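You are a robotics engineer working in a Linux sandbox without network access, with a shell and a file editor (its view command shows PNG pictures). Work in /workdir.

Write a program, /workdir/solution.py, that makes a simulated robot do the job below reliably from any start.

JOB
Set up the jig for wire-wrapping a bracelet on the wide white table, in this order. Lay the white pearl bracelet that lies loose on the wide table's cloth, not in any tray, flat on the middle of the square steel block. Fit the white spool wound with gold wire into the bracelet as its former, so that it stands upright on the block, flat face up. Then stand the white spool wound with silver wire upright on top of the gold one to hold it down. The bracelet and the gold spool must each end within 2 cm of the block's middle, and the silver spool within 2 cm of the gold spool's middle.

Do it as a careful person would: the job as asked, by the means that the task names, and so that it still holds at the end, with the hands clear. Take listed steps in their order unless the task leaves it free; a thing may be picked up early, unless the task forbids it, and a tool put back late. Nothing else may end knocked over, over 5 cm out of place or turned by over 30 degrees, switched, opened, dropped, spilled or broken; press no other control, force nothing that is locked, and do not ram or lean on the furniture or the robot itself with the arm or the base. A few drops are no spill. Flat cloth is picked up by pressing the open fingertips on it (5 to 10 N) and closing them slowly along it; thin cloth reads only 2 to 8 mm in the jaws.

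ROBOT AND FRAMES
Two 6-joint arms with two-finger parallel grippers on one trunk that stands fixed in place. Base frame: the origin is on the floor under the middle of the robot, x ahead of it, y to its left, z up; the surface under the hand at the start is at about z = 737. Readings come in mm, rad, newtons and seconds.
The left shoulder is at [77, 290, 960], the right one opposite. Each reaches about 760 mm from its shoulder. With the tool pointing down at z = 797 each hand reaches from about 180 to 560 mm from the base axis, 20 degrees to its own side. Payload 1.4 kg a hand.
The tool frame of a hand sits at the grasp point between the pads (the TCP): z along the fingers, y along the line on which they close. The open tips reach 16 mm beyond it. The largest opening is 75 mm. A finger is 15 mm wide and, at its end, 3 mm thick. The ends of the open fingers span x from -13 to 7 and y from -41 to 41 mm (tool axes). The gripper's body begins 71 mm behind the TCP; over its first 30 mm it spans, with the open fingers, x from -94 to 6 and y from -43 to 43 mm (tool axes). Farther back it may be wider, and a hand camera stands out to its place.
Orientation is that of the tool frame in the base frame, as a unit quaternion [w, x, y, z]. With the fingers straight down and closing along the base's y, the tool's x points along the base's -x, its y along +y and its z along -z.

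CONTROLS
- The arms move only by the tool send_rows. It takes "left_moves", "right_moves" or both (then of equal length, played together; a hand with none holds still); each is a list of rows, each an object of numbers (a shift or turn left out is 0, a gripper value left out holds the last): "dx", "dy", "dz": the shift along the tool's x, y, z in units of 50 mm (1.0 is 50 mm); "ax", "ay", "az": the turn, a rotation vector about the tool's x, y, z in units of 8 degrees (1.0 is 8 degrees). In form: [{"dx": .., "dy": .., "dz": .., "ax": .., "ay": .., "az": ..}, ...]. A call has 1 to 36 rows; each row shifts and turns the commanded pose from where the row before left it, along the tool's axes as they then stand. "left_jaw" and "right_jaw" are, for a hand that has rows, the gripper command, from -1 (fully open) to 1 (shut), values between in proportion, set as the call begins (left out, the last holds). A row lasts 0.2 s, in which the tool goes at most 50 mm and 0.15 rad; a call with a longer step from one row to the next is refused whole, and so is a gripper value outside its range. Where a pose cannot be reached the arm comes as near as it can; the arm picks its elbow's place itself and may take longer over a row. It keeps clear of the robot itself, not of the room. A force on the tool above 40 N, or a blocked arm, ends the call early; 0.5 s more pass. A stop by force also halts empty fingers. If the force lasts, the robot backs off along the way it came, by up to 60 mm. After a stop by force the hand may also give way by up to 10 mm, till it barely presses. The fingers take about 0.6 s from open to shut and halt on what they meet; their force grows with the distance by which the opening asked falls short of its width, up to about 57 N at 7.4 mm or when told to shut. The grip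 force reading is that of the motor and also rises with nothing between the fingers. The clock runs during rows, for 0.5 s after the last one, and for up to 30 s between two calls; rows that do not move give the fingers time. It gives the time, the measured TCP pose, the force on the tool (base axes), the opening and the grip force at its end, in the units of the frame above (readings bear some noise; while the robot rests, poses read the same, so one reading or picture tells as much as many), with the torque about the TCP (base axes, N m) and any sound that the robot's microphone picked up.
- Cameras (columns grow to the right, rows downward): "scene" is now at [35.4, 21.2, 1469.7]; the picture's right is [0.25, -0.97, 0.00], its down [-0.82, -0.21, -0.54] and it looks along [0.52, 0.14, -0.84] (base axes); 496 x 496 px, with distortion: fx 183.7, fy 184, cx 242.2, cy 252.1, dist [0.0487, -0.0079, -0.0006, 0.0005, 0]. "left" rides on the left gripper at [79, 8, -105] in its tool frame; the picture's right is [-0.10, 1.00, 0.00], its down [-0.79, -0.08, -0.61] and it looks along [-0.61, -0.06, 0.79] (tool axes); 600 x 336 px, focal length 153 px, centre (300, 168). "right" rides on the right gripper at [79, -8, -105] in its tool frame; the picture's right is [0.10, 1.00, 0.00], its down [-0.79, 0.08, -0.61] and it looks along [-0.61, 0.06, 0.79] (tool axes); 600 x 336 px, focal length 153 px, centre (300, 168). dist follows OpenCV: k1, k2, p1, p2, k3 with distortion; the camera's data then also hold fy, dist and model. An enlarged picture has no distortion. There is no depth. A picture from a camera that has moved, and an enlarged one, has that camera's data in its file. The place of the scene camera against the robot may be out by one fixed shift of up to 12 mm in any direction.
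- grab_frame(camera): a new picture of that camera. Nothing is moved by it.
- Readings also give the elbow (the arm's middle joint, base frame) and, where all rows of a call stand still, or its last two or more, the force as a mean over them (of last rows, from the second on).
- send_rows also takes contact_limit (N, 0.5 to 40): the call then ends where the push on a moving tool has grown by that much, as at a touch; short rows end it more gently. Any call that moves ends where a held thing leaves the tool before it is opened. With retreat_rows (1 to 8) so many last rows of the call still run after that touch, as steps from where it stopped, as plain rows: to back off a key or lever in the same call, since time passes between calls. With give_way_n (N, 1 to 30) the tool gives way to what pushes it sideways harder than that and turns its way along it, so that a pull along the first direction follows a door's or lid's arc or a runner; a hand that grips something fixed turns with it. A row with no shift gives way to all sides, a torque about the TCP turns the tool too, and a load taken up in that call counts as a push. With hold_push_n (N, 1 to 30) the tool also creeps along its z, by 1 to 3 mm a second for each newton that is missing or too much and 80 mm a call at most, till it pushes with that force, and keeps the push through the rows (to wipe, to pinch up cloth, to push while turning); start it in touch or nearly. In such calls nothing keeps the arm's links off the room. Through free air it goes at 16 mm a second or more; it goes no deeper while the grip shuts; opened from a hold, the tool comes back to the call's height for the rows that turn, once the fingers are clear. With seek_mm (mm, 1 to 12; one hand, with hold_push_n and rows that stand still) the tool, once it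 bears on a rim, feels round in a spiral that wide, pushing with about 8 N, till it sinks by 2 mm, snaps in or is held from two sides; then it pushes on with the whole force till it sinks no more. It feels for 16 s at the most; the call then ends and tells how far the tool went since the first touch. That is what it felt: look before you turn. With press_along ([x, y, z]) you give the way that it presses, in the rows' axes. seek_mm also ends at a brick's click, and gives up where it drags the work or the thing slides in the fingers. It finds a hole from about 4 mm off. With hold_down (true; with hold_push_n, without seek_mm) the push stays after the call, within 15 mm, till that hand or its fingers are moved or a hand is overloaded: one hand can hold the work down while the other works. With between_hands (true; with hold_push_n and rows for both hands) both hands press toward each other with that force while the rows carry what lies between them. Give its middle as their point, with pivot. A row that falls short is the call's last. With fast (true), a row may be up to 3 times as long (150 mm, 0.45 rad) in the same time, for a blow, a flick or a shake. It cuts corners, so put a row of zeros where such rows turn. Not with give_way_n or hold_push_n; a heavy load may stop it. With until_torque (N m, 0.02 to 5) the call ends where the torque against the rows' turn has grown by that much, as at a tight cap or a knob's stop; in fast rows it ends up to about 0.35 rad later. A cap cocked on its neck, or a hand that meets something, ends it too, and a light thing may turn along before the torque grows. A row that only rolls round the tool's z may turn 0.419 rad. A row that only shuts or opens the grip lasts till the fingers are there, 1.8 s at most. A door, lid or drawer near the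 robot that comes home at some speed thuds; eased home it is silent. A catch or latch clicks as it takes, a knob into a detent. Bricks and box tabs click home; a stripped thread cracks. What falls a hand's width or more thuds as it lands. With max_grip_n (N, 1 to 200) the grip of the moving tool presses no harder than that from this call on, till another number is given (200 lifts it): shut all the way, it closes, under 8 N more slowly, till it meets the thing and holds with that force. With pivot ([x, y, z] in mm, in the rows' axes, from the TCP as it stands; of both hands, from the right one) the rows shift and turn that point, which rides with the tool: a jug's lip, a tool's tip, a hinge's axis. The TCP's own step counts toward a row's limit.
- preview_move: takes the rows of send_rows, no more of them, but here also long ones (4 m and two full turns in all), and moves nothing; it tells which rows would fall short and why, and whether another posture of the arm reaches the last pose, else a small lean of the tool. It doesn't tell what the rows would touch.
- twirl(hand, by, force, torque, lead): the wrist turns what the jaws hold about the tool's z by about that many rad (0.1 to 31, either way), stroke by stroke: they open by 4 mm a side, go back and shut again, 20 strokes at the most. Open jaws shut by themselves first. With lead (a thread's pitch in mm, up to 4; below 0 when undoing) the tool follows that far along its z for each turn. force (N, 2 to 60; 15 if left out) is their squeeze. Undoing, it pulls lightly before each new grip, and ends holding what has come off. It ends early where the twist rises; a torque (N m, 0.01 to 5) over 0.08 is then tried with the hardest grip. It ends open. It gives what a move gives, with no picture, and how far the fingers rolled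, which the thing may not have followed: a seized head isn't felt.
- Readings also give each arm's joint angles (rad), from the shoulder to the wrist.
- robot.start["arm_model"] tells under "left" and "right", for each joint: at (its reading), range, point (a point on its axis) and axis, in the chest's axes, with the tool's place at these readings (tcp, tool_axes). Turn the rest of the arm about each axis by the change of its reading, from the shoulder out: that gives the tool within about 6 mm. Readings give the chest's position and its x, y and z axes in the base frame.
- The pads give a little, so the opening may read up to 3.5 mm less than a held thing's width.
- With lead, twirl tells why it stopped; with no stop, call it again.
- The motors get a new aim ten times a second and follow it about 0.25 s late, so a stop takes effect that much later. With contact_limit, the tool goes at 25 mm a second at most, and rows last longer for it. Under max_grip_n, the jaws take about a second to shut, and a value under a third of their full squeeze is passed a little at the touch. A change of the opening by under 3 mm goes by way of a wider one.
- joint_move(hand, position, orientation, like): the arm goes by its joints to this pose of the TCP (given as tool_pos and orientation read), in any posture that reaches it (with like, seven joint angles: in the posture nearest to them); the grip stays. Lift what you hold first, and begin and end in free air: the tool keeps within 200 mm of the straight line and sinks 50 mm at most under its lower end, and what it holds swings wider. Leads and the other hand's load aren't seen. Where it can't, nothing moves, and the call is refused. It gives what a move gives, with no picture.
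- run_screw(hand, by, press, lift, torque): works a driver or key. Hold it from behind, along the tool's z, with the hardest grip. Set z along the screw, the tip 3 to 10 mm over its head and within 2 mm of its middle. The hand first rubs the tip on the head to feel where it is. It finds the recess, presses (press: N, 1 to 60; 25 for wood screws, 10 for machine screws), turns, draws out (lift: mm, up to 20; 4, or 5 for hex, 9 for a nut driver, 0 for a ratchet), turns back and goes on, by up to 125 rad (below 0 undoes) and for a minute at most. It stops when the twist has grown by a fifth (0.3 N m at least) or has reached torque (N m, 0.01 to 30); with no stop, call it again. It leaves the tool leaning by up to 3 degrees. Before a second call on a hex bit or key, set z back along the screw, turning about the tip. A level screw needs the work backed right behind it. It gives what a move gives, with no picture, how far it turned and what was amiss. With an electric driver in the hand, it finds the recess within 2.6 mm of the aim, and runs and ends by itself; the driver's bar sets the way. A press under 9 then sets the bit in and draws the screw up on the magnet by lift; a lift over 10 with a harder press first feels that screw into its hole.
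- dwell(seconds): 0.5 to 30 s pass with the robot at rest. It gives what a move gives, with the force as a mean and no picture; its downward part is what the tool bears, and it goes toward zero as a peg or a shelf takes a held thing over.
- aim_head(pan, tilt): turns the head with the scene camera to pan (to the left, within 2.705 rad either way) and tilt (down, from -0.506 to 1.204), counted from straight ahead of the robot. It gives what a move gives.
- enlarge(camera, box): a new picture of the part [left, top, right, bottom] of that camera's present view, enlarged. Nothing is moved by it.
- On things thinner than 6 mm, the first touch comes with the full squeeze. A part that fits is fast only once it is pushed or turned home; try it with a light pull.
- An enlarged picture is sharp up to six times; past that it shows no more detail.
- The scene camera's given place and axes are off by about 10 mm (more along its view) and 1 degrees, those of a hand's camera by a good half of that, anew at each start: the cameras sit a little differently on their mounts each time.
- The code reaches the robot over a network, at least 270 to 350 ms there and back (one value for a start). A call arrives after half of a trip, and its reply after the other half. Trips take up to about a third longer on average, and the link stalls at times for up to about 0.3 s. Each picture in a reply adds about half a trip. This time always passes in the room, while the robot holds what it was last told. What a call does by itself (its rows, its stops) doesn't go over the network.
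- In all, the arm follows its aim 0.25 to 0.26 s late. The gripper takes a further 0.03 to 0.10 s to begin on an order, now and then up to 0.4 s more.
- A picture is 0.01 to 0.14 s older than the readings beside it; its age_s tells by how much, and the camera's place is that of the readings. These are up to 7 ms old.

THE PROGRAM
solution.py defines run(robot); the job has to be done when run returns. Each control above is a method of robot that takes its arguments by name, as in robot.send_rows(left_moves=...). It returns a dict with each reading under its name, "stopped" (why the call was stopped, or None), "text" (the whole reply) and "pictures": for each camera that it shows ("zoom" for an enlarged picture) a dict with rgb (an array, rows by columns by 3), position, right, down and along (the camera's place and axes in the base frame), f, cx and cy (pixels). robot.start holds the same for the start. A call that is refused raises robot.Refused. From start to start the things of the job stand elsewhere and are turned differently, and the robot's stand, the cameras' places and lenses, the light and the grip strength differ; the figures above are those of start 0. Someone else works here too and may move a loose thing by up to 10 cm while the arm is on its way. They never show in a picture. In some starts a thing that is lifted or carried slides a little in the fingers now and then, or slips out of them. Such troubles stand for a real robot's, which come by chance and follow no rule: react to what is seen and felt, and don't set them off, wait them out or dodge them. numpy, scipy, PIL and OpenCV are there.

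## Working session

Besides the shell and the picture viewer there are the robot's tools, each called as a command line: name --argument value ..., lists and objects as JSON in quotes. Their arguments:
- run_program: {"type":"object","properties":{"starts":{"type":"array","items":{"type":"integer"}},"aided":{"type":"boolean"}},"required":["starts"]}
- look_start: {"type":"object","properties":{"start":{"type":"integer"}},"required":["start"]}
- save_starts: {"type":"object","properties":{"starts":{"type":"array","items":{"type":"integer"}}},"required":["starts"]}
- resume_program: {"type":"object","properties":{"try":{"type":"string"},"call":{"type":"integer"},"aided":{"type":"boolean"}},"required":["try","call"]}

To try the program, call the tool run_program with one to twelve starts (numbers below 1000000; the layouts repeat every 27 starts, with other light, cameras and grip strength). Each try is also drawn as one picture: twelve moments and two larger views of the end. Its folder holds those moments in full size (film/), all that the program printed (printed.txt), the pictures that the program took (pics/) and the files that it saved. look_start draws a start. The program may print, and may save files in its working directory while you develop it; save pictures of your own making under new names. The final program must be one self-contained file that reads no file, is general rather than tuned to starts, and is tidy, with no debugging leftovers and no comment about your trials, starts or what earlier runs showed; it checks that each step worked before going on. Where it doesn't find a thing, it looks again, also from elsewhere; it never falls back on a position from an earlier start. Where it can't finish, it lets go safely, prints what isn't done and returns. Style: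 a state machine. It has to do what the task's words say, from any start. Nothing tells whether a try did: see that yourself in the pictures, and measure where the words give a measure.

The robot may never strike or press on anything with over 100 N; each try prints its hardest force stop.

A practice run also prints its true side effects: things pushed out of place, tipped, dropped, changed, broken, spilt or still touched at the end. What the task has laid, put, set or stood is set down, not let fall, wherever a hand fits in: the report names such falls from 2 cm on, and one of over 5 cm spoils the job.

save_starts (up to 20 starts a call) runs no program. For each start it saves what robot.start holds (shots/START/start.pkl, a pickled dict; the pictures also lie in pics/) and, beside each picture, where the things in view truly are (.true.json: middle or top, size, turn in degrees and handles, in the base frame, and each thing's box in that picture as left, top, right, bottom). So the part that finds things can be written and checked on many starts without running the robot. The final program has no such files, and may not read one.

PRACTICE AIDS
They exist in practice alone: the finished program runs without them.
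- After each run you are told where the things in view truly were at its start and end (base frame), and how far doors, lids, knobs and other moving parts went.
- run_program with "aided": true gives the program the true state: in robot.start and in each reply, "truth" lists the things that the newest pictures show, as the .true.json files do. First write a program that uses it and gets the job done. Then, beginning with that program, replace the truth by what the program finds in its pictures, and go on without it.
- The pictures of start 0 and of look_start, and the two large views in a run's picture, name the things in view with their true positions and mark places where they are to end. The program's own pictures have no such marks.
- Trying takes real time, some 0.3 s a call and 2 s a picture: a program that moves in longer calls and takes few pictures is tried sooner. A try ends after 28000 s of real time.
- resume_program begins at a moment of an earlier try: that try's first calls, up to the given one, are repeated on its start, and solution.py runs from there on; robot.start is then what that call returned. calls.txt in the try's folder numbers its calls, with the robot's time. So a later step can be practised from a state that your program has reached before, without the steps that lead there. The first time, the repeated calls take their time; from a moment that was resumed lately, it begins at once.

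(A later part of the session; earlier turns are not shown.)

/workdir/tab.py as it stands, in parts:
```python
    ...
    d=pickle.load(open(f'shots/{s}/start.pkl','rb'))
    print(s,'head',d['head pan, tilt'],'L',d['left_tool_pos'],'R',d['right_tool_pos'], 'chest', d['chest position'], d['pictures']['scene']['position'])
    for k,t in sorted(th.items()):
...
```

View /workdir/v/m.png

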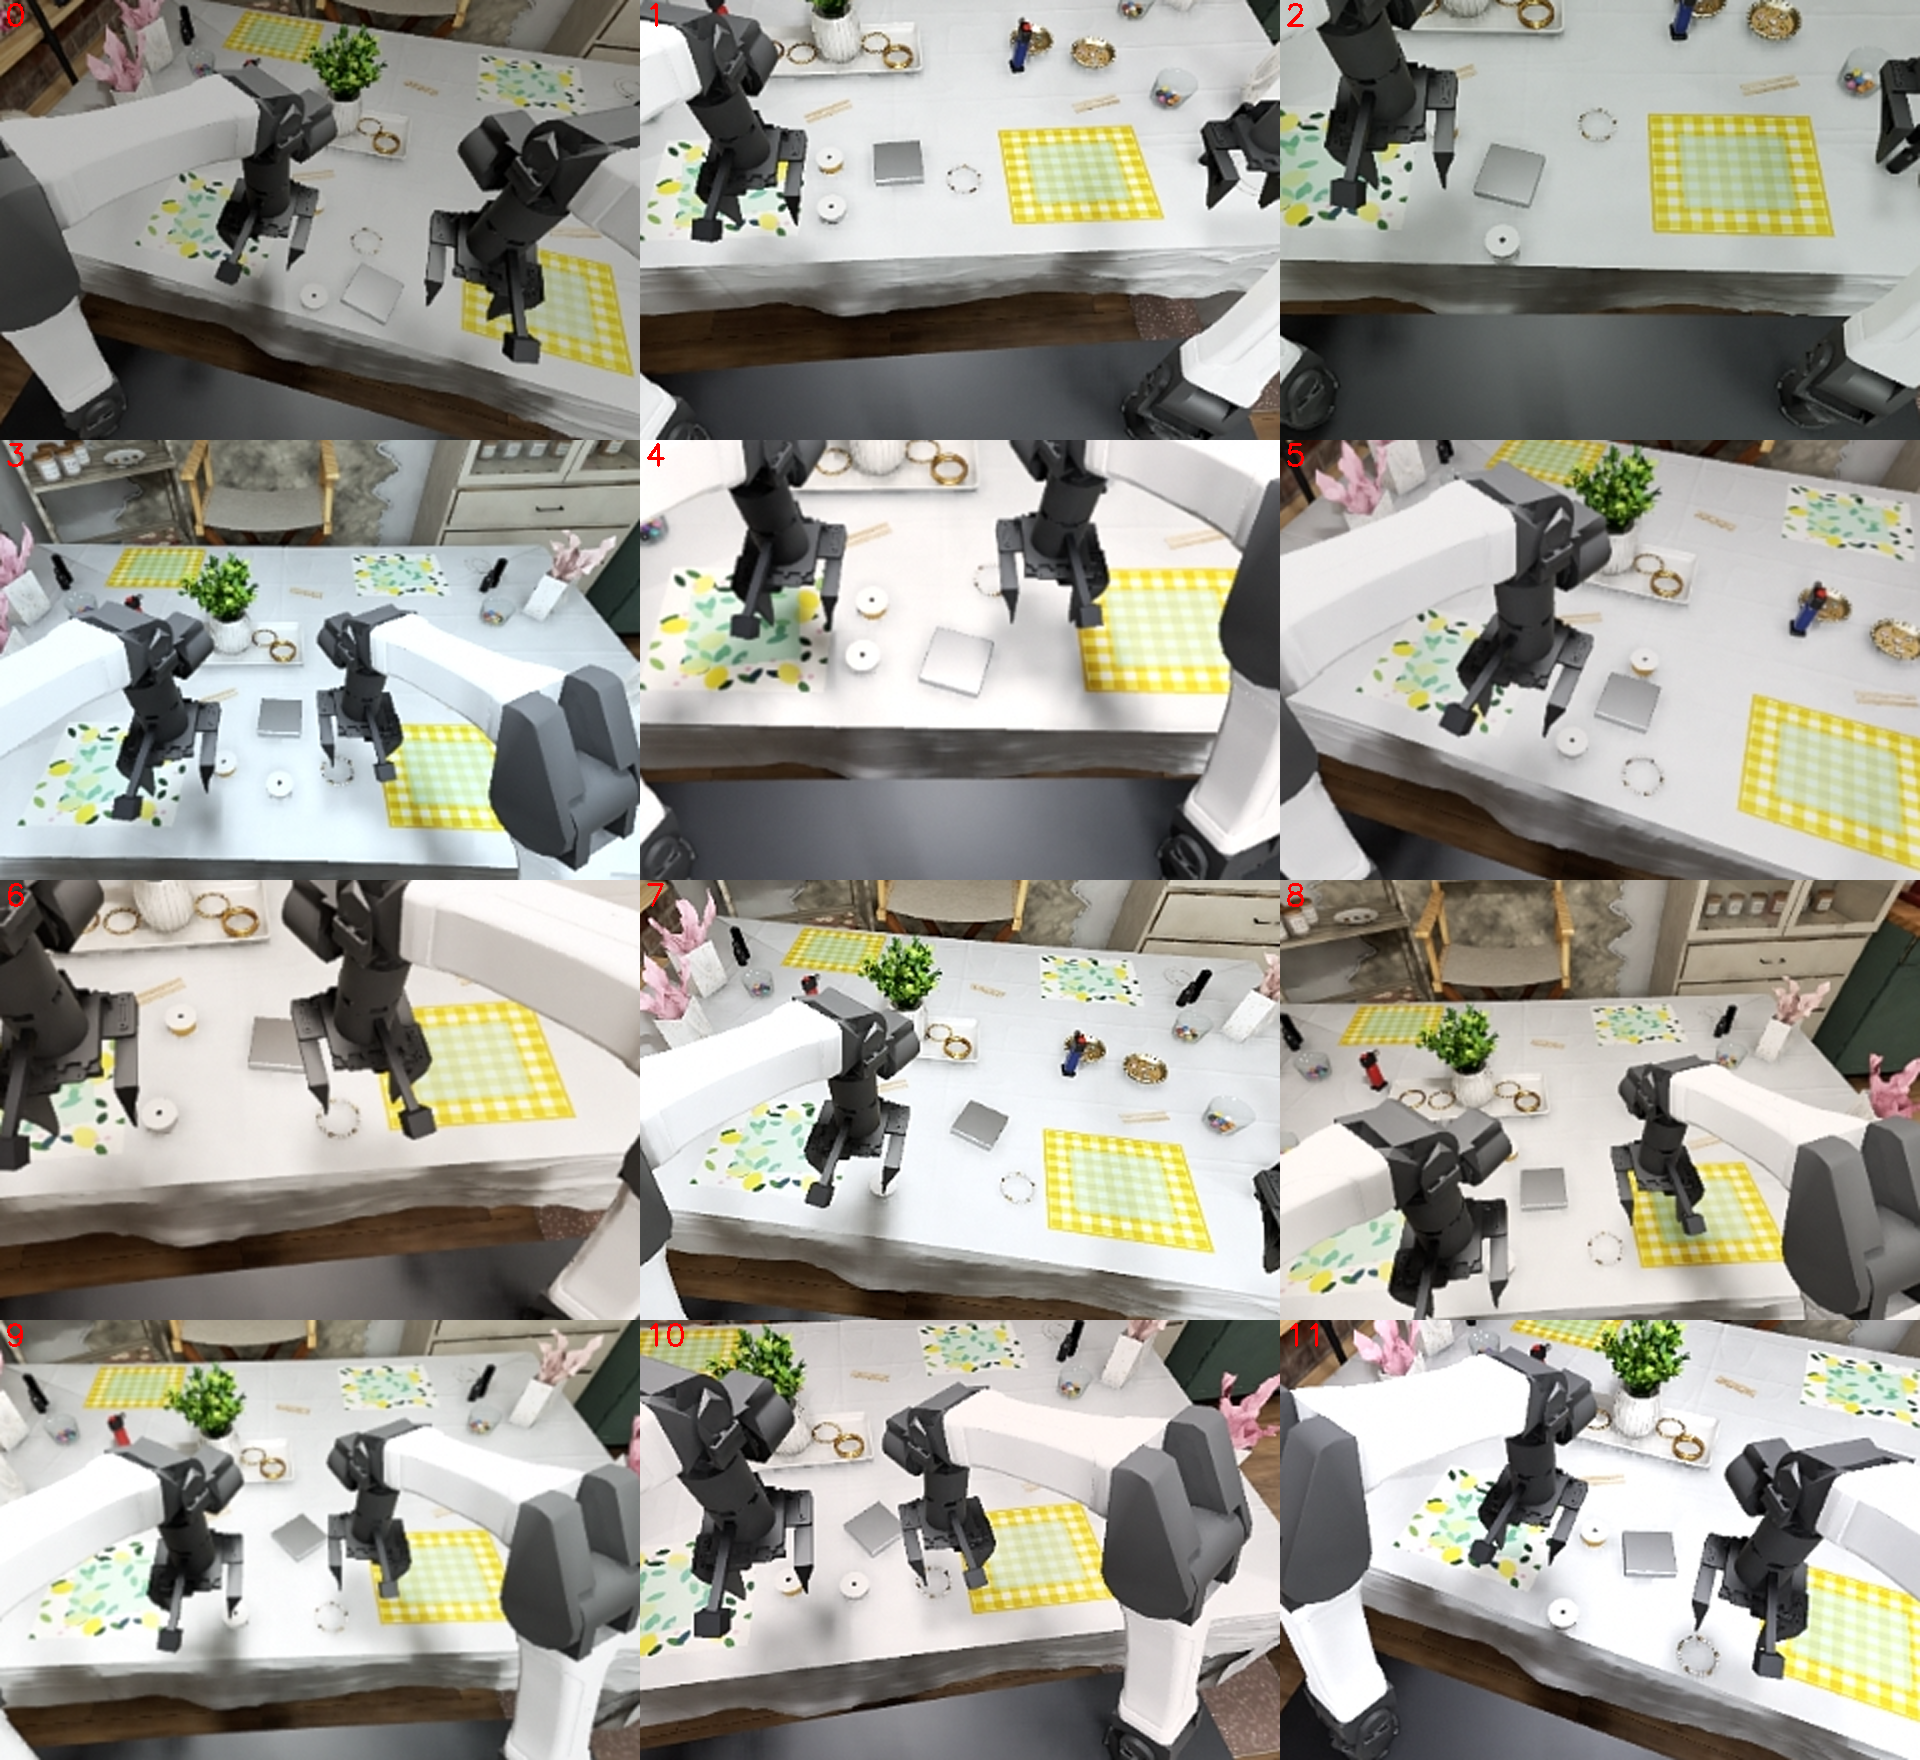

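```bash
cd /workdir; cat > kin0.py <<'E'
import pickle,numpy as np
from scipy.spatial.transform import Rotation as Rot
np.set_printoptions(precision=2,suppress=True,linewidth=150)
def fk(m,q,pts=False):
    R=np.eye(3);t=np.zeros(3);P=[];A=[]
    for i in range(7):
        a=np.array(m['axis'][i]);p=np.array(m['point'][i])
        P.append(R@p+t);A.append(R@a)
        if np.linalg.norm(a)<.5: continue
        Ri=Rot.from_rotvec(a/np.linalg.norm(a)*(q[i]-m['at'][i])).as_matrix()
        t=t+R@(p-Ri@p);R=R@Ri
    if pts: return np.array(P),np.array(A),R@np.array(m['tcp'])+t,R@np.array(m['tool_axes']).T
    return R@np.array(m['tcp'])+t,R@np.array(m['tool_axes']).T
if __name__=='__main__':
  for s in (0,5):
    d=pickle.load(open(f'shots/{s}/start.pkl','rb'))
    for h in ('left','right'):
        m=d['arm_model'][h]
        for q in ([0,0,0,np.pi/2,0,np.pi/2,0],[0,np.pi/2,0,0.035,0,np.pi/2,0]):
            P,A,p,R=fk(m,q,True)
            print(s,h,q);print(np.hstack([P,A]));print(p,R.T.ravel())
    break
E
python3 kin0.py
```

```text
0 left [0, 0, 0, 1.5707963267948966, 0, 1.5707963267948966, 0]
[[ 60.   300.   -40.9    0.     0.    -1.  ]
 [ 80.   299.99   0.     0.     1.     0.  ]
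 [ 80.   299.99   0.     0.     0.     0.  ]
 [ 80.03 299.97 264.02   0.     1.    -0.  ]
 [325.03 299.96 323.97   0.     1.    -0.  ]
 [399.   300.04 363.44   0.    -0.     1.  ]
 [434.33 299.92 323.92  -1.    -0.     0.  ]]
[565.34 300.   279.92] [-0.  0. -1.  0.  1.  0.  1.  0. -0.]
0 left [0, 1.5707963267948966, 0, 0.035, 0, 1.5707963267948966, 0]
[[ 60.   300.   -40.9    0.     0.    -1.  ]
 [ 80.   299.99   0.     0.     1.     0.  ]
 [ 80.   299.99   0.     0.     0.     0.  ]
 [344.02 299.96  -0.03   0.     1.    -0.  ]
 [590.97 299.95  51.31   0.     1.    -0.  ]
 [666.27 300.03  88.16   0.04  -0.     1.  ]
 [700.2  299.91  47.43  -1.    -0.     0.04]]
[829.58 299.98  -1.13] [-0.04  0.   -1.    0.    1.    0.    1.    0.   -0.04]
0 right [0, 0, 0, 1.5707963267948966, 0, 1.5707963267948966, 0]
[[  60.   -300.    -40.9     0.      0.      1.  ]
 [  79.99 -299.97    0.      0.      1.      0.  ]
 [  79.99 -299.97    0.      0.      0.      0.  ]
 [  79.97 -299.97  263.97    0.      1.     -0.  ]
 [ 325.06 -300.04  323.97    0.      1.     -0.  ]
 [ 399.03 -300.04  363.46   -0.      0.     -1.  ]
 [ 434.36 -299.98  323.91    1.     -0.     -0.  ]]
[ 565.3  -300.06  279.93] [-0.  0. -1.  0.  1.  0.  1. -0. -0.]
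0 right [0, 1.5707963267948966, 0, 0.035, 0, 1.5707963267948966, 0]
[[  60.   -300.    -40.9     0.      0.      1.  ]
 [  79.99 -299.97    0.      0.      1.      0.  ]
 [  79.99 -299.97    0.      0.      0.      0.  ]
 [ 343.96 -299.99    0.02    0.      1.      0.  ]
 [ 590.99 -300.07   51.4     0.      1.     -0.  ]
 [ 666.3  -300.06   88.28   -0.04    0.     -1.  ]
 [ 700.22 -300.     47.52    1.     -0.     -0.04]]
[ 829.55 -300.08   -1.01] [-0.04  0.   -1.    0.    1.    0.    1.   -0.   -0.04]
```

```bash
cd /workdir; cat > kin1.py <<'E'
from kin0 import *
from scipy.optimize import least_squares
d=pickle.load(open('shots/0/start.pkl','rb'))
m=d['arm_model']['left']
idx=[0,1,3,4,5,6]
lo=np.array(m['range'])[idx,0];hi=np.array(m['range'])[idx,1]
def toolR(yaw,tilt):
    R0=np.diag([-1.,1,-1])
    return Rot.from_euler('z',yaw).as_matrix()@Rot.from_euler('y',-tilt).as_matrix()@R0
def ik(p,R,q0):
    def f(x):
        q=np.zeros(7);q[idx]=x
        pp,RR=fk(m,q)
        return np.r_[pp-p,300*Rot.from_matrix(RR@R.T).as_rotvec()]
    r=least_squares(f,np.clip(q0,lo+1e-3,hi-1e-3),bounds=(lo,hi),max_nfev=40)
    return r.x,np.linalg.norm(r.fun)
for z in (770,816):
  for yaw in (0,30,60,90,115):
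    out=[]
    for tilt in (-30,-15,0,15,25,30,35,40,45,50):
        R=toolR(np.radians(yaw),np.radians(tilt))
        q=np.array([0,.5,1.5,1.0,1.57,-np.radians(yaw)*0]);best=0
        for r in range(400,760,10):
            q,e=ik(np.array([60+r,300,z-960]),R,q)
            if e<1: best=r
            elif best: break
        out.append(best)
    print(z,yaw,out)
E
time python3 kin1.py
```

```text
770 0 [0, 420, 490, 550, 590, 610, 630, 650, 670, 690]
770 30 [0, 440, 490, 550, 580, 600, 620, 640, 650, 670]
770 60 [430, 470, 510, 540, 560, 570, 580, 590, 600, 600]
770 90 [510, 520, 530, 530, 530, 520, 520, 520, 510, 510]
770 115 [580, 570, 550, 520, 0, 0, 0, 0, 0, 0]
816 0 [0, 410, 480, 540, 590, 610, 630, 650, 670, 690]
816 30 [0, 420, 480, 540, 580, 600, 610, 630, 650, 670]
816 60 [420, 460, 500, 530, 550, 560, 570, 580, 590, 600]
816 90 [510, 520, 520, 520, 520, 520, 510, 510, 500, 500]
816 115 [580, 560, 540, 510, 0, 0, 0, 0, 0, 0]
real	0m17.084s
user	0m17.207s
sys	0m0.052s
```

```bash
cd /workdir; cat > solution.py <<'E'
import numpy as np, pickle
from scipy.spatial.transform import Rotation as Rot
np.set_printoptions(precision=1,suppress=True,linewidth=150)
J1={'left':np.array([60.,300]),'right':np.array([60.,-300])}
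def quatR(q): return Rot.from_quat([q[1],q[2],q[3],q[0]]).as_matrix()
def toolR(yaw,tilt):
    return Rot.from_euler('z',yaw).as_matrix()@Rot.from_euler('y',-tilt).as_matrix()@np.diag([-1.,1,-1])
def rows(p0,R0,p1,R1,step=40,astep=.12):
    rv=Rot.from_matrix(R0.T@R1).as_rotvec()
    n=int(max(1,np.ceil(np.linalg.norm(p1-p0)/step),np.ceil(np.linalg.norm(rv)/astep)))
    out=[];R=R0
    for i in range(n):
        d=R.T@(p1-p0)/n/50;a=np.degrees(rv/n)/8
        out.append(dict(zip(('dx','dy','dz','ax','ay','az'),map(float,np.r_[d,a]))))
        R=R@Rot.from_rotvec(rv/n).as_matrix()
    return out
def run(robot):
    log=[]
    r=robot.start
    cmd={h:(np.array(r[h+'_tool_pos']),quatR(r[h+'_orientation'])) for h in J1}
    def rep(r,h):
        p=np.array(r[h+'_tool_pos']);R=quatR(r[h+'_orientation'])
        print(h,'t',r['t'],'err',p-cmd[h][0],np.degrees(Rot.from_matrix(R@cmd[h][1].T).as_rotvec()),'F',r[h+'_force'],r['stopped'],list(r['pictures']))
    def go(h,p,R,**k):
        p=np.array(p,float)
        r=robot.send_rows(**{h+'_moves':rows(*cmd[h],p,R)},**k);cmd[h]=(p,R);rep(r,h);log.append(r);return r
    r=go('left',[330,400,1000],toolR(0,0));print(r['text'])
    for i in range(2): go('left',*cmd['left'])
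    go('right',[330,-400,1000],toolR(0,0))
    r=robot.aim_head(pan=0,tilt=1.0);print(r['text']);log.append(r)
    r=robot.enlarge(camera='scene',box=[170,180,320,330]);print(r['text'],r['pictures']['zoom']['rgb'].shape);log.append(r)
    r=robot.enlarge(camera='scene',box=[200,220,283,303]);print(r['text'],r['pictures']['zoom']['rgb'].shape);log.append(r)
    T={}
    for t in robot.start['truth']: T.setdefault(t['name'],[]).append(np.array(t['centre']))
    print(T)
    for h,c in (('right',T['pearl bracelet'][0]),('left',T['wire spool'][0])):
        d=c[:2]-J1[h];yaw=np.arctan2(d[1],d[0]);R=toolR(yaw,np.radians(30))
        p=c+[0,0,80]-40*np.r_[np.cos(yaw),np.sin(yaw),0]
        go(h,p+[0,0,60],R)
        print(robot.preview_move(**{h+'_moves':rows(*cmd[h],p,R)})['text'])
        go(h,p,R)
        go(h,p,R)
        r=robot.enlarge(camera=h,box=[200,60,400,260]);print(r['text'],r['pictures']['zoom']['rgb'].shape);log.append(r)
        r=robot.enlarge(camera='scene',box=[170,180,320,330]);log.append(r)
        if h=='right': go('right',[330,-400,1000],toolR(0,0))
    pickle.dump(log,open('log.pkl','wb'))
E
```

```text
(no output)
```

run_program --starts '[1]' --aided true

```text
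start 1: the program ran to its end; ended at 23 s after 20 calls; force stops 0; side effects: none; picture: runs/003_start1/film.png
truly, at the start (base frame, mm): pearl bracelet middle [545.0, -122.0, 749.0], turned -147.0 degrees; steel bench block middle [590.0, 13.0, 755.0], turned -89.0 degrees; wire spool middle [601.0, 155.0, 758.0], turned 156.0 degrees; wire spool middle [480.0, 147.0, 758.0], turned 19.0 degrees; resin bottle cap middle [557.0, -635.0, 806.0], turned -17.0 degrees; small resin bottle middle [557.0, -635.0, 770.0], turned -17.0 degrees; silicone mat middle [550.0, -360.0, 746.0], turned -1.0 degrees; gingham napkin middle [550.0, -360.0, 745.0], its own corners [[424.0, -507.0, 745.0], [669.0, -513.0, 745.0], [676.0, -213.0, 745.0], [431.0, -207.0, 745.0]], 100% lying open; necklace cord middle [511.0, -706.0, 746.0]; silicone mat middle [560.0, 361.0, 746.0], turned 7.0 degrees; lemon napkin middle [560.0, 361.0, 745.0], its own corners [[434.0, 214.0, 745.0], [679.0, 208.0, 745.0], [686.0, 508.0, 745.0], [441.0, 514.0, 745.0]], 100% lying open; ultraviolet torch middle [614.0, -687.0, 790.0], turned 48.0 degrees; stirring stick middle [731.0, -451.0, 746.0], turned 13.0 degrees; clear tub middle [740.0, -611.0, 770.0], turned 0.0 degrees; stirring stick middle [747.0, -448.0, 746.0], turned 13.0 degrees
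truly, at the end (base frame, mm): pearl bracelet middle [545.0, -122.0, 749.0], turned -147.0 degrees; steel bench block middle [590.0, 13.0, 755.0], turned -89.0 degrees; wire spool middle [601.0, 155.0, 758.0], turned 156.0 degrees; wire spool middle [480.0, 147.0, 758.0], turned 19.0 degrees; stirring stick middle [747.0, 163.0, 746.0], turned 25.0 degrees; silicone mat middle [560.0, 361.0, 746.0], turned 7.0 degrees; lemon napkin middle [560.0, 361.0, 745.0], its own corners [[434.0, 214.0, 745.0], [679.0, 208.0, 745.0], [686.0, 508.0, 745.0], [441.0, 514.0, 745.0]], 100% lying open; stirring stick middle [762.0, 170.0, 746.0], turned 25.0 degrees; silicone mat middle [550.0, -360.0, 746.0], turned -1.0 degrees; gingham napkin middle [550.0, -360.0, 745.0], its own corners [[424.0, -507.0, 745.0], [669.0, -513.0, 745.0], [676.0, -213.0, 745.0], [431.0, -207.0, 745.0]], 100% lying open; ribbed vase middle [939.0, 139.0, 807.0], turned 0.0 degrees; resin bottle cap middle [557.0, -635.0, 806.0], turned -17.0 degrees; boxwood posy middle [934.0, 154.0, 880.0], turned 0.0 degrees; long china tray middle [939.0, 159.0, 756.0], turned 0.0 degrees; bead bracelet middle [939.0, 234.0, 754.0], turned 8.0 degrees; bangle middle [911.0, 1.0, 762.0], turned 37.0 degrees
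truly, parts that move: ultraviolet torch button slides from 0 (shut) to 2 (open) mm: -0 at the start, -0 to -0 on the way, -0 at the end; jet lighter trigger slides from 0 (shut) to 2 (open) mm: -0 at the start, -0 to -0 on the way, -0 at the end
.0]]
head pan, tilt: [-0.086, 1.082]
left t 2.9 err [-1.5 -0.8 -1.5] [ 0.3 -0.1  0.2] F [-4.0, -1.0, -1.4] None []
left t 4.0 err [-1.5 -0.8 -1.5] [ 0.3 -0.1  0.2] F [-3.2, -2.0, -2.5] None []
right t 5.6 err [-0.1 -0.4 -3.9] [0.2 0.8 0.1] F [-2.1, 0.8, -3.7] None []
t: 7.0
left_tool_pos: [328.6, 399.3, 998.6]
left_orientation: [0.001, -0.002, 1.0, 0.003]
left_force: [-3.7, -1.7, -1.4]
left_torque: [0.06, -0.04, 0.04]
left_grip_width: 74.6
left_gripper_force: 0.0
left_joint angles: [-0.305, 0.213, 0.0, 1.515, 1.41, 1.576, -0.3]
left_elbow: [133.4, 320.9, 1219.0]
right_tool_pos: [330.0, -400.4, 996.1]
right_orientation: [-0.007, -0.002, 1.0, 0.002]
right_force: [0.1, -0.2, -2.4]
right_torque: [-0.01, -0.01, 0.03]
right_grip_width: 74.6
right_gripper_force: 0.1
right_joint angles: [-0.309, 0.236, 0.0, 1.499, 1.421, 1.571, -0.312]
right_elbow: [137.7, -326.2, 1215.7]
chest position: [0.0, 0.1, 960.1]
chest axes: [[1.0, 0.0, 0.0], [0.0, 1.0, 0.0], [0.0, 0.0, 1.0]]
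head pan, tilt: [0.002, 1.0]
3.33 times; it has an f, cx and cy of its own (496, 496, 3)
5.98 times; it has an f, cx and cy of its own (496, 496, 3)
{'pearl bracelet': [array([ 545., -122.,  749.])], 'steel bench block': [array([590.,  13., 755.])], 'wire spool': [array([601., 155., 758.]), array([480., 147., 758.])], 'resin bottle cap': [array([ 557., -635.,  806.])], 'small resin bottle': [array([ 557., -635.,  770.])], 'silicone mat': [array([ 550., -360.,  746.]), array([560., 361., 746.])], 'gingham napkin': [array([ 550., -360.,  745.])], 'necklace cord': [array([ 511., -706.,  746.])], 'lemon napkin': [array([560., 361., 745.])], 'ultraviolet torch': [array([ 614., -687.,  790.])], 'stirring stick': [array([ 731., -451.,  746.]), array([ 747., -448.,  746.])], 'clear tub': [array([ 740., -611.,  770.])]}
right t 10.6 err [-2.3 -2.5  2.4] [-0.   0.3  0.3] F [-4.0, -3.0, 0.7] None []
every row is in reach
right t 12.2 err [ 2.9 -0.   7.1] [ 0.2 -0.5  0.4] F [-0.1, -1.0, 2.6] None []
right t 13.2 err [ 2.8 -0.1  7. ] [ 0.2 -0.5  0.4] F [0.6, -0.2, 1.6] None []
1.68 times; it has an f, cx and cy of its own (336, 600, 3)
right t 17.0 err [-2.6  1.9 -4.3] [ 0.2  0.3 -0.3] F [0.4, 0.7, -2.9] None []
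left t 19.6 err [-3.5  2.6  1.2] [-0.1  0.4 -0.3] F [-9.9, 3.4, -2.0] None []
every row is in reach
left t 21.2 err [2.7 0.1 6.5] [-0.2 -0.4 -0.3] F [0.4, 0.3, 2.8] None []
left t 22.2 err [2.6 0.  6.5] [-0.3 -0.4 -0.4] F [1.3, 0.9, 2.6] None []
1.68 times; it has an f, cx and cy of its own (336, 600, 3)
```

```bash
cd /workdir; ls -R runs/003_start1 | head -60; cat runs/003_start1/calls.txt | cut -c1-200 | head -30; head -30 runs/003_start1/printed.txt; cat runs/003_start1/pics/*zoom*.json | head -c 1500
```

```text
runs/003_start1:
calls.txt
film
film.png
log.pkl
pics
printed.txt
solution.py

runs/003_start1/film:
00_0s.png
01_0s.png
02_6s.png
03_6s.png
04_11s.png
05_11s.png
06_17s.png
07_17s.png
08_22s.png
09_22s.png
10_23s.png
11_23s.png

runs/003_start1/pics:
000_left.json
000_left.png
000_right.json
000_right.png
000_scene.json
000_scene.png
007_zoom.json
007_zoom.png
008_zoom.json
008_zoom.png
014_zoom.json
014_zoom.png
015_zoom.json
015_zoom.png
023_zoom.json
023_zoom.png
024_zoom.json
024_zoom.png
1 1.9 s send_rows
2 2.9 s send_rows
3 4.0 s send_rows
4 5.6 s send_rows
5 7.0 s aim_head
6 7.3 s enlarge
7 7.8 s enlarge
8 10.6 s send_rows
9 10.9 s preview_move
10 12.2 s send_rows
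11 13.2 s send_rows
12 13.5 s enlarge
13 14.0 s enlarge
14 17.0 s send_rows
15 19.6 s send_rows
16 20.0 s preview_move
17 21.2 s send_rows
18 22.2 s send_rows
19 22.6 s enlarge
20 23.1 s enlarge
left t 1.9 err [-1.5 -0.7 -1.4] [ 0.3 -0.1  0.2] F [-6.8, -3.7, -3.5] None []
t: 1.9
left_tool_pos: [328.5, 399.3, 998.6]
left_orientation: [0.001, -0.002, 1.0, 0.003]
left_force: [-6.8, -3.7, -3.5]
left_torque: [0.02, -0.03, 0.05]
left_grip_width: 74.6
left_gripper_force: 0.1
left_joint angles: [-0.305, 0.211, 0.0, 1.517, 1.408, 1.576, -0.302]
left_elbow: [133.4, 320.9, 1219.0]
right_tool_pos: [350.2, -504.3, 923.2]
right_orientation: [-0.003, 0.002, 1.0, -0.004]
right_force: [-0.1, -0.6, 0.0]
right_torque: [-0.01, 0.02, -0.01]
right_grip_width: 74.6
right_gripper_force: 0.0
right_joint angles: [-0.545, 0.478, 0.0, 1.457, 1.206, 1.581, -0.541]
right_elbow: [180.1, -375.9, 1194.0]
left joints allow a turn about the tool's z of: [1.745, -2.443]
chest position: [0.0, 0.1, 960.1]
chest axes: [[1.0, 0.0, 0.0], [0.0, 1.0, 0.0], [0.0, 0.0, 1.0]]
head pan, tilt: [-0.086, 1.082]
left t 2.9 err [-1.5 -0.8 -1.5] [ 0.3 -0.1  0.2] F [-4.0, -1.0, -1.4] None []
left t 4.0 err [-1.5 -0.8 -1.5] [ 0.3 -0.1  0.2] F [-3.2, -2.0, -2.5] None []
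right t 5.6 err [-0.1 -0.4 -3.9] [0.2 0.8 0.1] F [-2.1, 0.8, -3.7] None []
t: 7.0
left_tool_pos: [328.6, 399.3, 998.6]
left_orientation: [0.001, -0.002, 1.0, 0.003]
left_force: [-3.7, -1.7, -1.4]
left_torque: [0.06, -0.04, 0.04]
{"position": [38.2, 0.1, 1470.0], "right": [0.0017, -1.0, 0.0], "down": [-0.8417, -0.0014, -0.54], "along": [0.54, 0.0009, -0.8417], "f": 703.1, "cx": 238.8, "cy": 238.3, "age_s": 0.041}{"position": [38.2, 0.1, 1470.0], "right": [0.0017, -1.0, 0.0], "down": [-0.8417, -0.0014, -0.54], "along": [0.54, 0.0009, -0.8417], "f": 1264.4, "cx": 252.1, "cy": 191.9, "age_s": 0.043}{"position": [399.0, -184.9, 885.4], "right": [-0.4273, 0.9027, -0.0505], "down": [0.3182, 0.2024, 0.9262], "along": [0.8463, 0.3796, -0.3738], "f": 257.1, "cx": 300.0, "cy": 181.4, "age_s": 0.045}{"position": [38.2, 0.1, 1470.0], "right": [0.0017, -1.0, 0.0], "down": [-0.8417, -0.0014, -0.54], "along": [0.54, 0.0009, -0.8417], "f": 703.1, "cx": 238.8, "cy": 238.3, "age_s": 0.035}{"position": [450.6, 205.4, 895.7], "right": [0.3449, 0.9375, 0.0445], "down": [0.3372, -0.168, 0.9263], "along": [0.8759, -0.3045, -0.3741], "f": 257.1, "cx": 300.0, "cy": 181.4, "age_s": 0.045}{"position": [38.2, 0.1, 1470.0], "right": [0.0017, -1.0, 0.0], "down": [-0.8417, -0.0014, -0.54], "along": [0.54, 0.0009, -0.8417], "f": 703.1, "cx": 238.8, "cy": 238.3, "age_s": 0.032}
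```

```bash
cd /workdir; cat > mo.py <<'E'
import sys,cv2,numpy as np
def montage(ims,cols,out,scale=1):
    h=max(i.shape[0] for i in ims);w=max(i.shape[1] for i in ims)
    rows=(len(ims)+cols-1)//cols
    M=np.zeros((rows*h,cols*w,3),np.uint8)
    for k,i in enumerate(ims): M[k//cols*h:k//cols*h+i.shape[0],k%cols*w:k%cols*w+i.shape[1]]=i
    if scale!=1: M=cv2.resize(M,None,fx=scale,fy=scale,interpolation=cv2.INTER_AREA if scale<1 else cv2.INTER_CUBIC)
    cv2.imwrite(out,M)
if __name__=='__main__':
    montage([cv2.imread(f) for f in sys.argv[3:]],int(sys.argv[1]),'v/m.png',float(sys.argv[2]))
E
python3 mo.py 3 1 runs/003_start1/pics/*zoom.png
```

```text
(no output)
```

View /workdir/v/m.png

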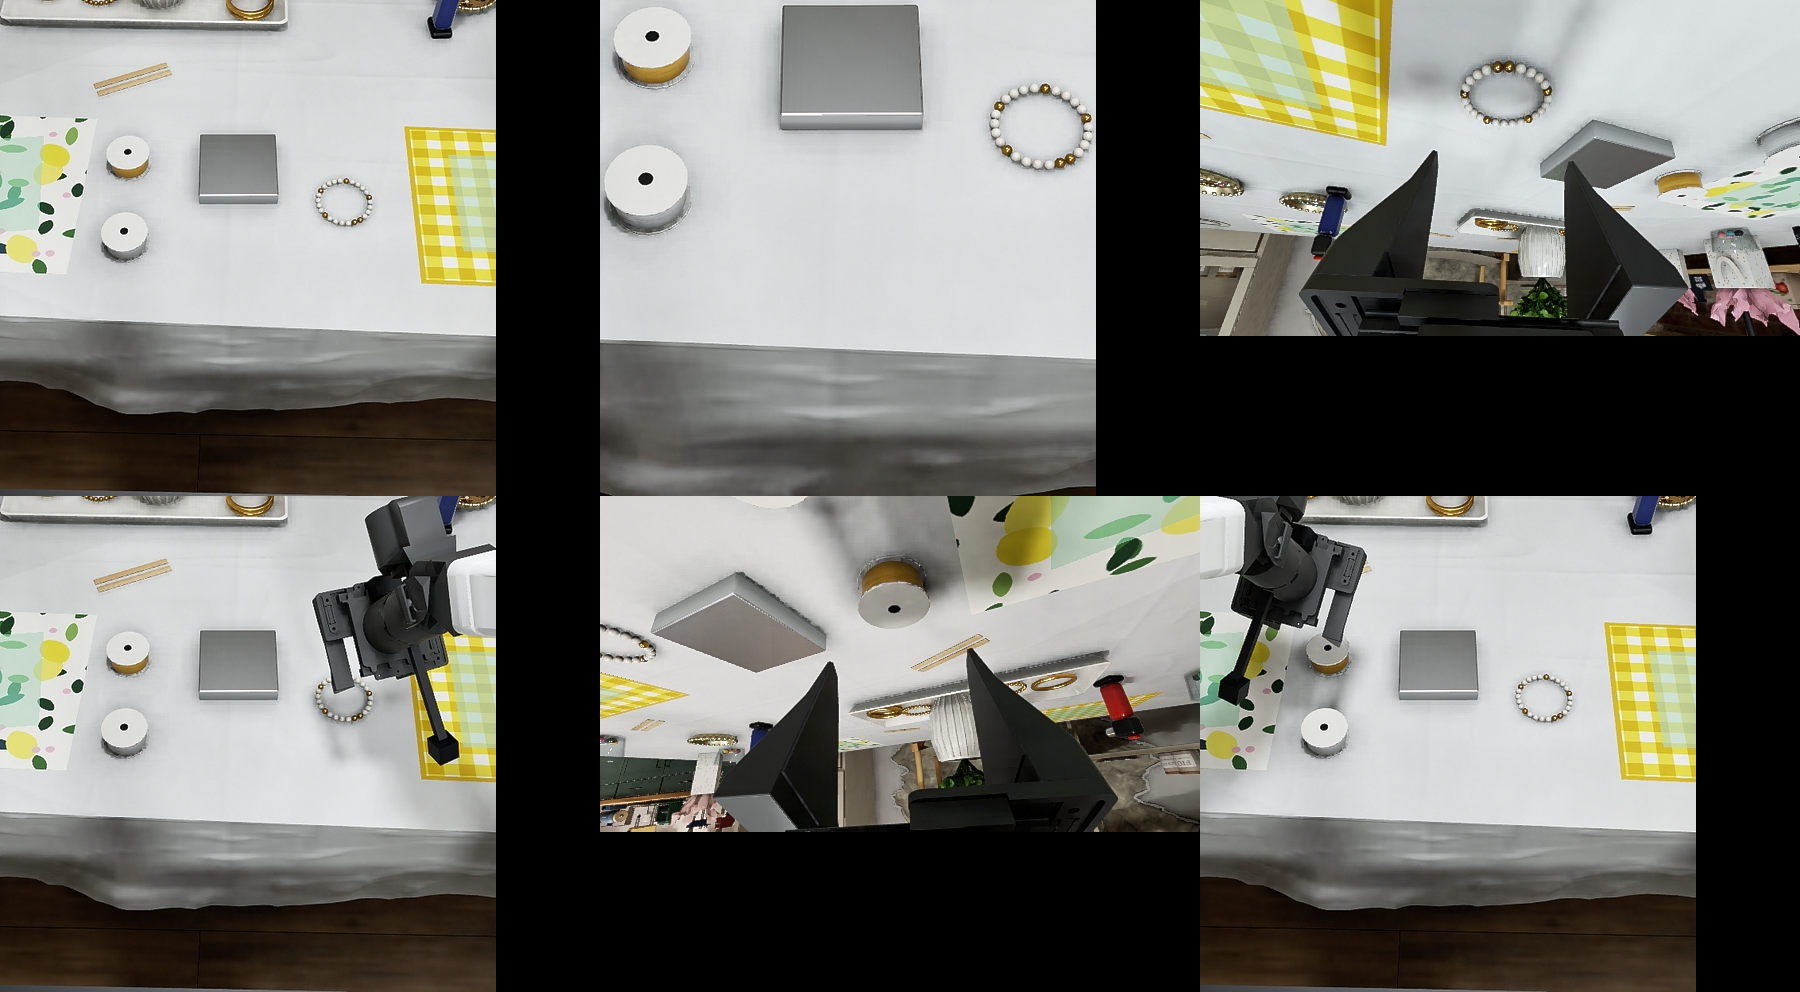

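```bash
cd /workdir; cat > lib0.py <<'E'
import numpy as np, pickle
from scipy.spatial.transform import Rotation as Rot
np.set_printoptions(precision=1,suppress=True,linewidth=150)
J1={'left':np.array([60.,300]),'right':np.array([60.,-300])}
def quatR(q): return Rot.from_quat([q[1],q[2],q[3],q[0]]).as_matrix()
def toolR(yaw,tilt):
    return Rot.from_euler('z',yaw).as_matrix()@Rot.from_euler('y',-tilt).as_matrix()@np.diag([-1.,1,-1])
def rows(p0,R0,p1,R1,step=40,astep=.12,n=1):
    rv=Rot.from_matrix(R0.T@R1).as_rotvec()
    n=int(max(n,np.ceil(np.linalg.norm(p1-p0)/step),np.ceil(np.linalg.norm(rv)/astep)))
    out=[];R=R0
    for i in range(n):
        d=R.T@(p1-p0)/n/50;a=np.degrees(rv/n)/8
        out.append(dict(zip(('dx','dy','dz','ax','ay','az'),map(float,np.r_[d,a]))))
        R=R@Rot.from_rotvec(rv/n).as_matrix()
    return out
IDX=[0,1,3,4,5,6]
class Kin:
    def __init__(s,m):
        s.at=np.array(m['at'])[IDX];s.P=np.array(m['point'])[IDX]+[0,0,960];A=np.array(m['axis'])[IDX];s.A=A/np.linalg.norm(A,axis=1)[:,None]
        s.tcp=np.array(m['tcp'])+[0,0,960];s.R=Rot.from_matrix(np.array(m['tool_axes']).T).as_matrix();s.rng=np.array(m['range'])[IDX]
    def fk(s,q):
        R=np.eye(3);t=np.zeros(3);P=[];A=[]
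        for p,a,d in zip(s.P,s.A,q-s.at):
            P.append(R@p+t);A.append(R@a)
            Ri=Rot.from_rotvec(a*d).as_matrix();t=t+R@(p-Ri@p);R=R@Ri
        p=R@s.tcp+t;A=np.array(A)
        return p,R@s.R,np.hstack([np.cross(A,p-np.array(P)),A]).T
    def ik(s,p,R,q):
        q=np.array(q,float)
        for i in range(30):
            pp,RR,J=s.fk(q);e=np.r_[p-pp,Rot.from_matrix(R@RR.T).as_rotvec()]
            d=np.linalg.solve(J,e);q=q+d*min(1,.3/max(abs(d).max(),1e-9))
            if abs(d).max()<1e-6:break
        return q
class Rig:
    def __init__(s,robot):
        s.robot=robot;r=s.r=robot.start;s.log=[]
        s.cmd={h:(np.array(r[h+'_tool_pos']),quatR(r[h+'_orientation'])) for h in J1}
        s.kin={h:Kin(r['arm_model'][h]) for h in J1}
        s.T={}
        for t in r.get('truth',[]): s.T.setdefault(t['name'],[]).append(np.array(t['centre']))
    def pose(s,h): return np.array(s.r[h+'_tool_pos']),quatR(s.r[h+'_orientation'])
    def go(s,h,p,R,n=1,tag='',quiet=False,**k):
        p=np.array(p,float)
        r=s.r=s.robot.send_rows(**{h+'_moves':rows(*s.cmd[h],p,R,n=n)},**k);s.cmd[h]=(p,R)
        s.log.append(dict(h=h,cmd=(p,R),r=r,tag=tag))
        pm,Rm=s.pose(h)
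        if not quiet: print(tag,h,'t',r['t'],'p',pm,'err',pm-p,np.degrees(Rot.from_matrix(Rm@R.T).as_rotvec()),'F',r[h+'_force'],'w',r[h+'_grip_width'],r[h+'_gripper_force'],r['stopped'])
        return r
    def shot(s,cam,box,tag=''):
        r=s.robot.enlarge(camera=cam,box=box) if box else s.robot.grab_frame(camera=cam)
        s.log.append(dict(cam=cam,r=r,tag=tag,state=s.r));return r
    def save(s): pickle.dump(s.log,open('log.pkl','wb'))
E
cat lib0.py > solution.py; cat >> solution.py <<'E'
def run(robot):
    g=Rig(robot)
    g.go('left',[330,400,1000],toolR(0,0));g.go('right',[330,-400,1000],toolR(0,0))
    robot.aim_head(pan=0,tilt=1.0)
    # side view of the left fingers from the right camera
    g.go('left',[470,60,900],toolR(0,0))
    R=toolR(np.radians(90),np.radians(45))
    g.go('right',[480,-60,905],R)
    g.shot('right',[150,60,450,260]);g.shot('left',[150,90,450,260])
    g.go('left',*g.cmd['left'],n=3,left_jaw=1.0);g.shot('left',[225,120,375,210])
    g.go('left',*g.cmd['left'],n=3,left_jaw=0.0);g.shot('left',[225,120,375,210])
    g.go('left',*g.cmd['left'],n=3,left_jaw=-1.0);g.shot('left',[225,120,375,210])
    g.go('right',[330,-400,1000],toolR(0,0))
    c=np.array([560,0,860.]);d=c[:2]-J1['left'];yaw=np.arctan2(d[1],d[0]);R=toolR(yaw,np.radians(32))
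    g.go('left',c,R);k=g.kin['left']
    q0=k.ik(c,R,np.array(g.r['left_joint angles'])[IDX])
    print(q0*1000)
    # joint staircase
    for amp in (0.003,):
        seq=list(range(1,9))+list(range(7,-9,-1))+list(range(-7,1))
        for i in seq:
            q=q0+amp*i*np.array([1,1,1,1,1,1]);p,R,_=k.fk(q)
            g.go('left',p,R,quiet=True,tag='st')
            qm=k.ik(*g.pose('left'),q)
            print(i,(qm-q0)*1000,(qm-q)*1000,(np.array(g.r['left_joint angles'])[IDX]-qm)*1000)
    g.save()
E
```

```text
(no output)
```

run_program --starts '[1]'

```text
start 1: the program ran to its end; ended at 59 s after 47 calls; force stops 0; side effects: none; picture: runs/004_start1/film.png
truly, at the start (base frame, mm): pearl bracelet middle [545.0, -122.0, 749.0], turned -147.0 degrees; steel bench block middle [590.0, 13.0, 755.0], turned -89.0 degrees; wire spool middle [601.0, 155.0, 758.0], turned 156.0 degrees; wire spool middle [480.0, 147.0, 758.0], turned 19.0 degrees; resin bottle cap middle [557.0, -635.0, 806.0], turned -17.0 degrees; small resin bottle middle [557.0, -635.0, 770.0], turned -17.0 degrees; silicone mat middle [550.0, -360.0, 746.0], turned -1.0 degrees; gingham napkin middle [550.0, -360.0, 745.0], its own corners [[424.0, -507.0, 745.0], [669.0, -513.0, 745.0], [676.0, -213.0, 745.0], [431.0, -207.0, 745.0]], 100% lying open; necklace cord middle [511.0, -706.0, 746.0]; silicone mat middle [560.0, 361.0, 746.0], turned 7.0 degrees; lemon napkin middle [560.0, 361.0, 745.0], its own corners [[434.0, 214.0, 745.0], [679.0, 208.0, 745.0], [686.0, 508.0, 745.0], [441.0, 514.0, 745.0]], 100% lying open; ultraviolet torch middle [614.0, -687.0, 790.0], turned 48.0 degrees; stirring stick middle [731.0, -451.0, 746.0], turned 13.0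 degrees; clear tub middle [740.0, -611.0, 770.0], turned 0.0 degrees; stirring stick middle [747.0, -448.0, 746.0], turned 13.0 degrees
truly, at the end (base frame, mm): pearl bracelet middle [545.0, -122.0, 749.0], turned -147.0 degrees; steel bench block middle [590.0, 13.0, 755.0], turned -89.0 degrees; wire spool middle [601.0, 155.0, 758.0], turned 156.0 degrees; wire spool middle [480.0, 147.0, 758.0], turned 19.0 degrees; stirring stick middle [747.0, 163.0, 746.0], turned 25.0 degrees; stirring stick middle [762.0, 170.0, 746.0], turned 25.0 degrees; silicone mat middle [550.0, -360.0, 746.0], turned -1.0 degrees; gingham napkin middle [550.0, -360.0, 745.0], its own corners [[424.0, -507.0, 745.0], [669.0, -513.0, 745.0], [676.0, -213.0, 745.0], [431.0, -207.0, 745.0]], 100% lying open; silicone mat middle [560.0, 361.0, 746.0], turned 7.0 degrees; lemon napkin middle [560.0, 361.0, 745.0], its own corners [[434.0, 214.0, 745.0], [679.0, 208.0, 745.0], [686.0, 508.0, 745.0], [441.0, 514.0, 745.0]], 100% lying open; bangle middle [911.0, 1.0, 762.0], turned 37.0 degrees; bangle middle [911.0, 1.0, 754.0], turned 56.0 degrees; resin bottle cap middle [557.0, -635.0, 806.0], turned -17.0 degrees; small resin bottle middle [557.0, -635.0, 770.0], turned -17.0 degrees; boxwood posy middle [934.0, 154.0, 880.0], turned 0.0 degrees; ribbed vase middle [939.0, 139.0, 807.0], turned 0.0 degrees
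truly, parts that move: ultraviolet torch button slides from 0 (shut) to 2 (open) mm: -0 at the start, -0 to -0 on the way, -0 at the end
10.2  -20.1] [ 1.  -0.6  2.  -1.   1.4 -0.8]
3 [ -14.1 -105.8  215.4  -66.    -1.8   -8.8] [ -23.1 -114.8  206.4  -75.   -10.8  -17.8] [ 0.6 -2.1  3.2 -0.9 -0.   1.9]
2 [ -18.5 -112.8  221.5  -87.    -7.5  -15.3] [ -24.5 -118.8  215.5  -93.   -13.5  -21.3] [ 0.1  3.  -3.8  4.   0.7 -0.6]
1 [ -20.4 -111.7  215.5  -79.9   -6.6  -15.4] [ -23.4 -114.7  212.5  -82.9   -9.6  -18.4] [-0.   1.9 -1.9  2.  -0.2 -0.5]
0 [ -23.5 -112.7  204.1  -82.8   -7.8  -15.2] [ -23.5 -112.7  204.1  -82.8   -7.8  -15.2] [ 0.  -1.2  0.6 -0.1 -1.  -0.7]
-1 [ -27.6 -114.   199.6  -80.9  -18.1  -20.9] [ -24.6 -111.   202.6  -77.9  -15.1  -17.9] [ 0.2  0.2 -2.   2.  -0.7  0. ]
-2 [ -28.5 -116.3  202.1  -85.   -17.6  -21.9] [ -22.5 -110.3  208.1  -79.   -11.6  -15.9] [ 1.   2.4 -4.5  4.   1.8  1. ]
-3 [ -31.6 -116.1  197.6  -83.   -20.1  -22.2] [ -22.6 -107.1  206.6  -74.   -11.1  -13.2] [-0.9  1.3  0.   0.1 -0.7 -0.7]
-4 [ -37.2 -119.5  193.6  -90.8  -25.2  -31.9] [ -25.2 -107.5  205.6  -78.8  -13.2  -19.9] [-0.2 -1.4  3.  -2.1  0.5 -1. ]
-5 [ -38.2 -123.7  196.   -95.1  -24.6  -33.6] [ -23.2 -108.7  211.   -80.1   -9.6  -18.6] [ 0.8  1.9 -1.4  2.1 -0.2  0.7]
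-6 [ -41.  -124.   184.6  -94.8  -27.4  -34.4] [ -23.  -106.   202.6  -76.8   -9.4  -16.4] [-0.5  0.2 -1.9  1.8 -2.4 -0.5]
-7 [ -45.6 -125.5  181.1  -94.3  -32.8  -37.3] [ -24.6 -104.5  202.1  -73.3  -11.8  -16.3] [ 1.2 -0.4  1.6 -0.7  1.   0.4]
-8 [ -49.4 -130.9  176.9 -100.4  -38.6  -42.7] [ -25.4 -106.9  200.9  -76.4  -14.6  -18.7] [ 0.9  0.1 -0.3 -1.5  1.8  0.8]
-7 [ -48.3 -132.5  180.6 -100.5  -39.   -43.5] [ -27.3 -111.5  201.6  -79.5  -18.   -22.5] [-0.2 -0.3  2.1 -3.5 -0.8  1.6]
-6 [ -46.9 -131.6  180.1 -100.9  -38.2  -42.4] [ -28.9 -113.6  198.1  -82.9  -20.2  -24.4] [ 0.4 -1.3  2.6 -3.   1.4  0.5]
-5 [ -43.2 -133.6  186.3 -102.5  -33.9  -37.5] [ -28.2 -118.6  201.3  -87.5  -18.9  -22.5] [-0.2  0.8 -0.7  0.6 -0.9 -0.4]
-4 [ -42.7 -131.6  183.8  -91.2  -32.5  -39.1] [ -30.7 -119.6  195.8  -79.2  -20.5  -27.1] [-0.7 -1.2  1.8 -1.8 -2.3  1.2]
-3 [ -41.7 -130.4  181.3  -82.8  -27.5  -32.6] [ -32.7 -121.4  190.3  -73.8  -18.5  -23.6] [ 0.3 -2.4  4.3 -3.1 -0.3 -0.3]
-2 [ -37.6 -131.9  187.2  -87.6  -26.5  -33.4] [ -31.6 -125.9  193.2  -81.6  -20.5  -27.4] [ 0.2 -1.   2.4 -0.4  1.8  0.5]
-1 [ -35.6 -131.   195.   -85.2  -26.   -32.6] [ -32.6 -128.   198.   -82.2  -23.   -29.6] [ 1.2 -1.9  2.7 -2.7  1.2 -0.3]
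0 [ -30.1 -131.4  210.   -83.6  -17.8  -26. ] [ -30.1 -131.4  210.   -83.6  -17.8  -26. ] [-0.3  0.6  0.6 -1.3 -1.   0.1]
```

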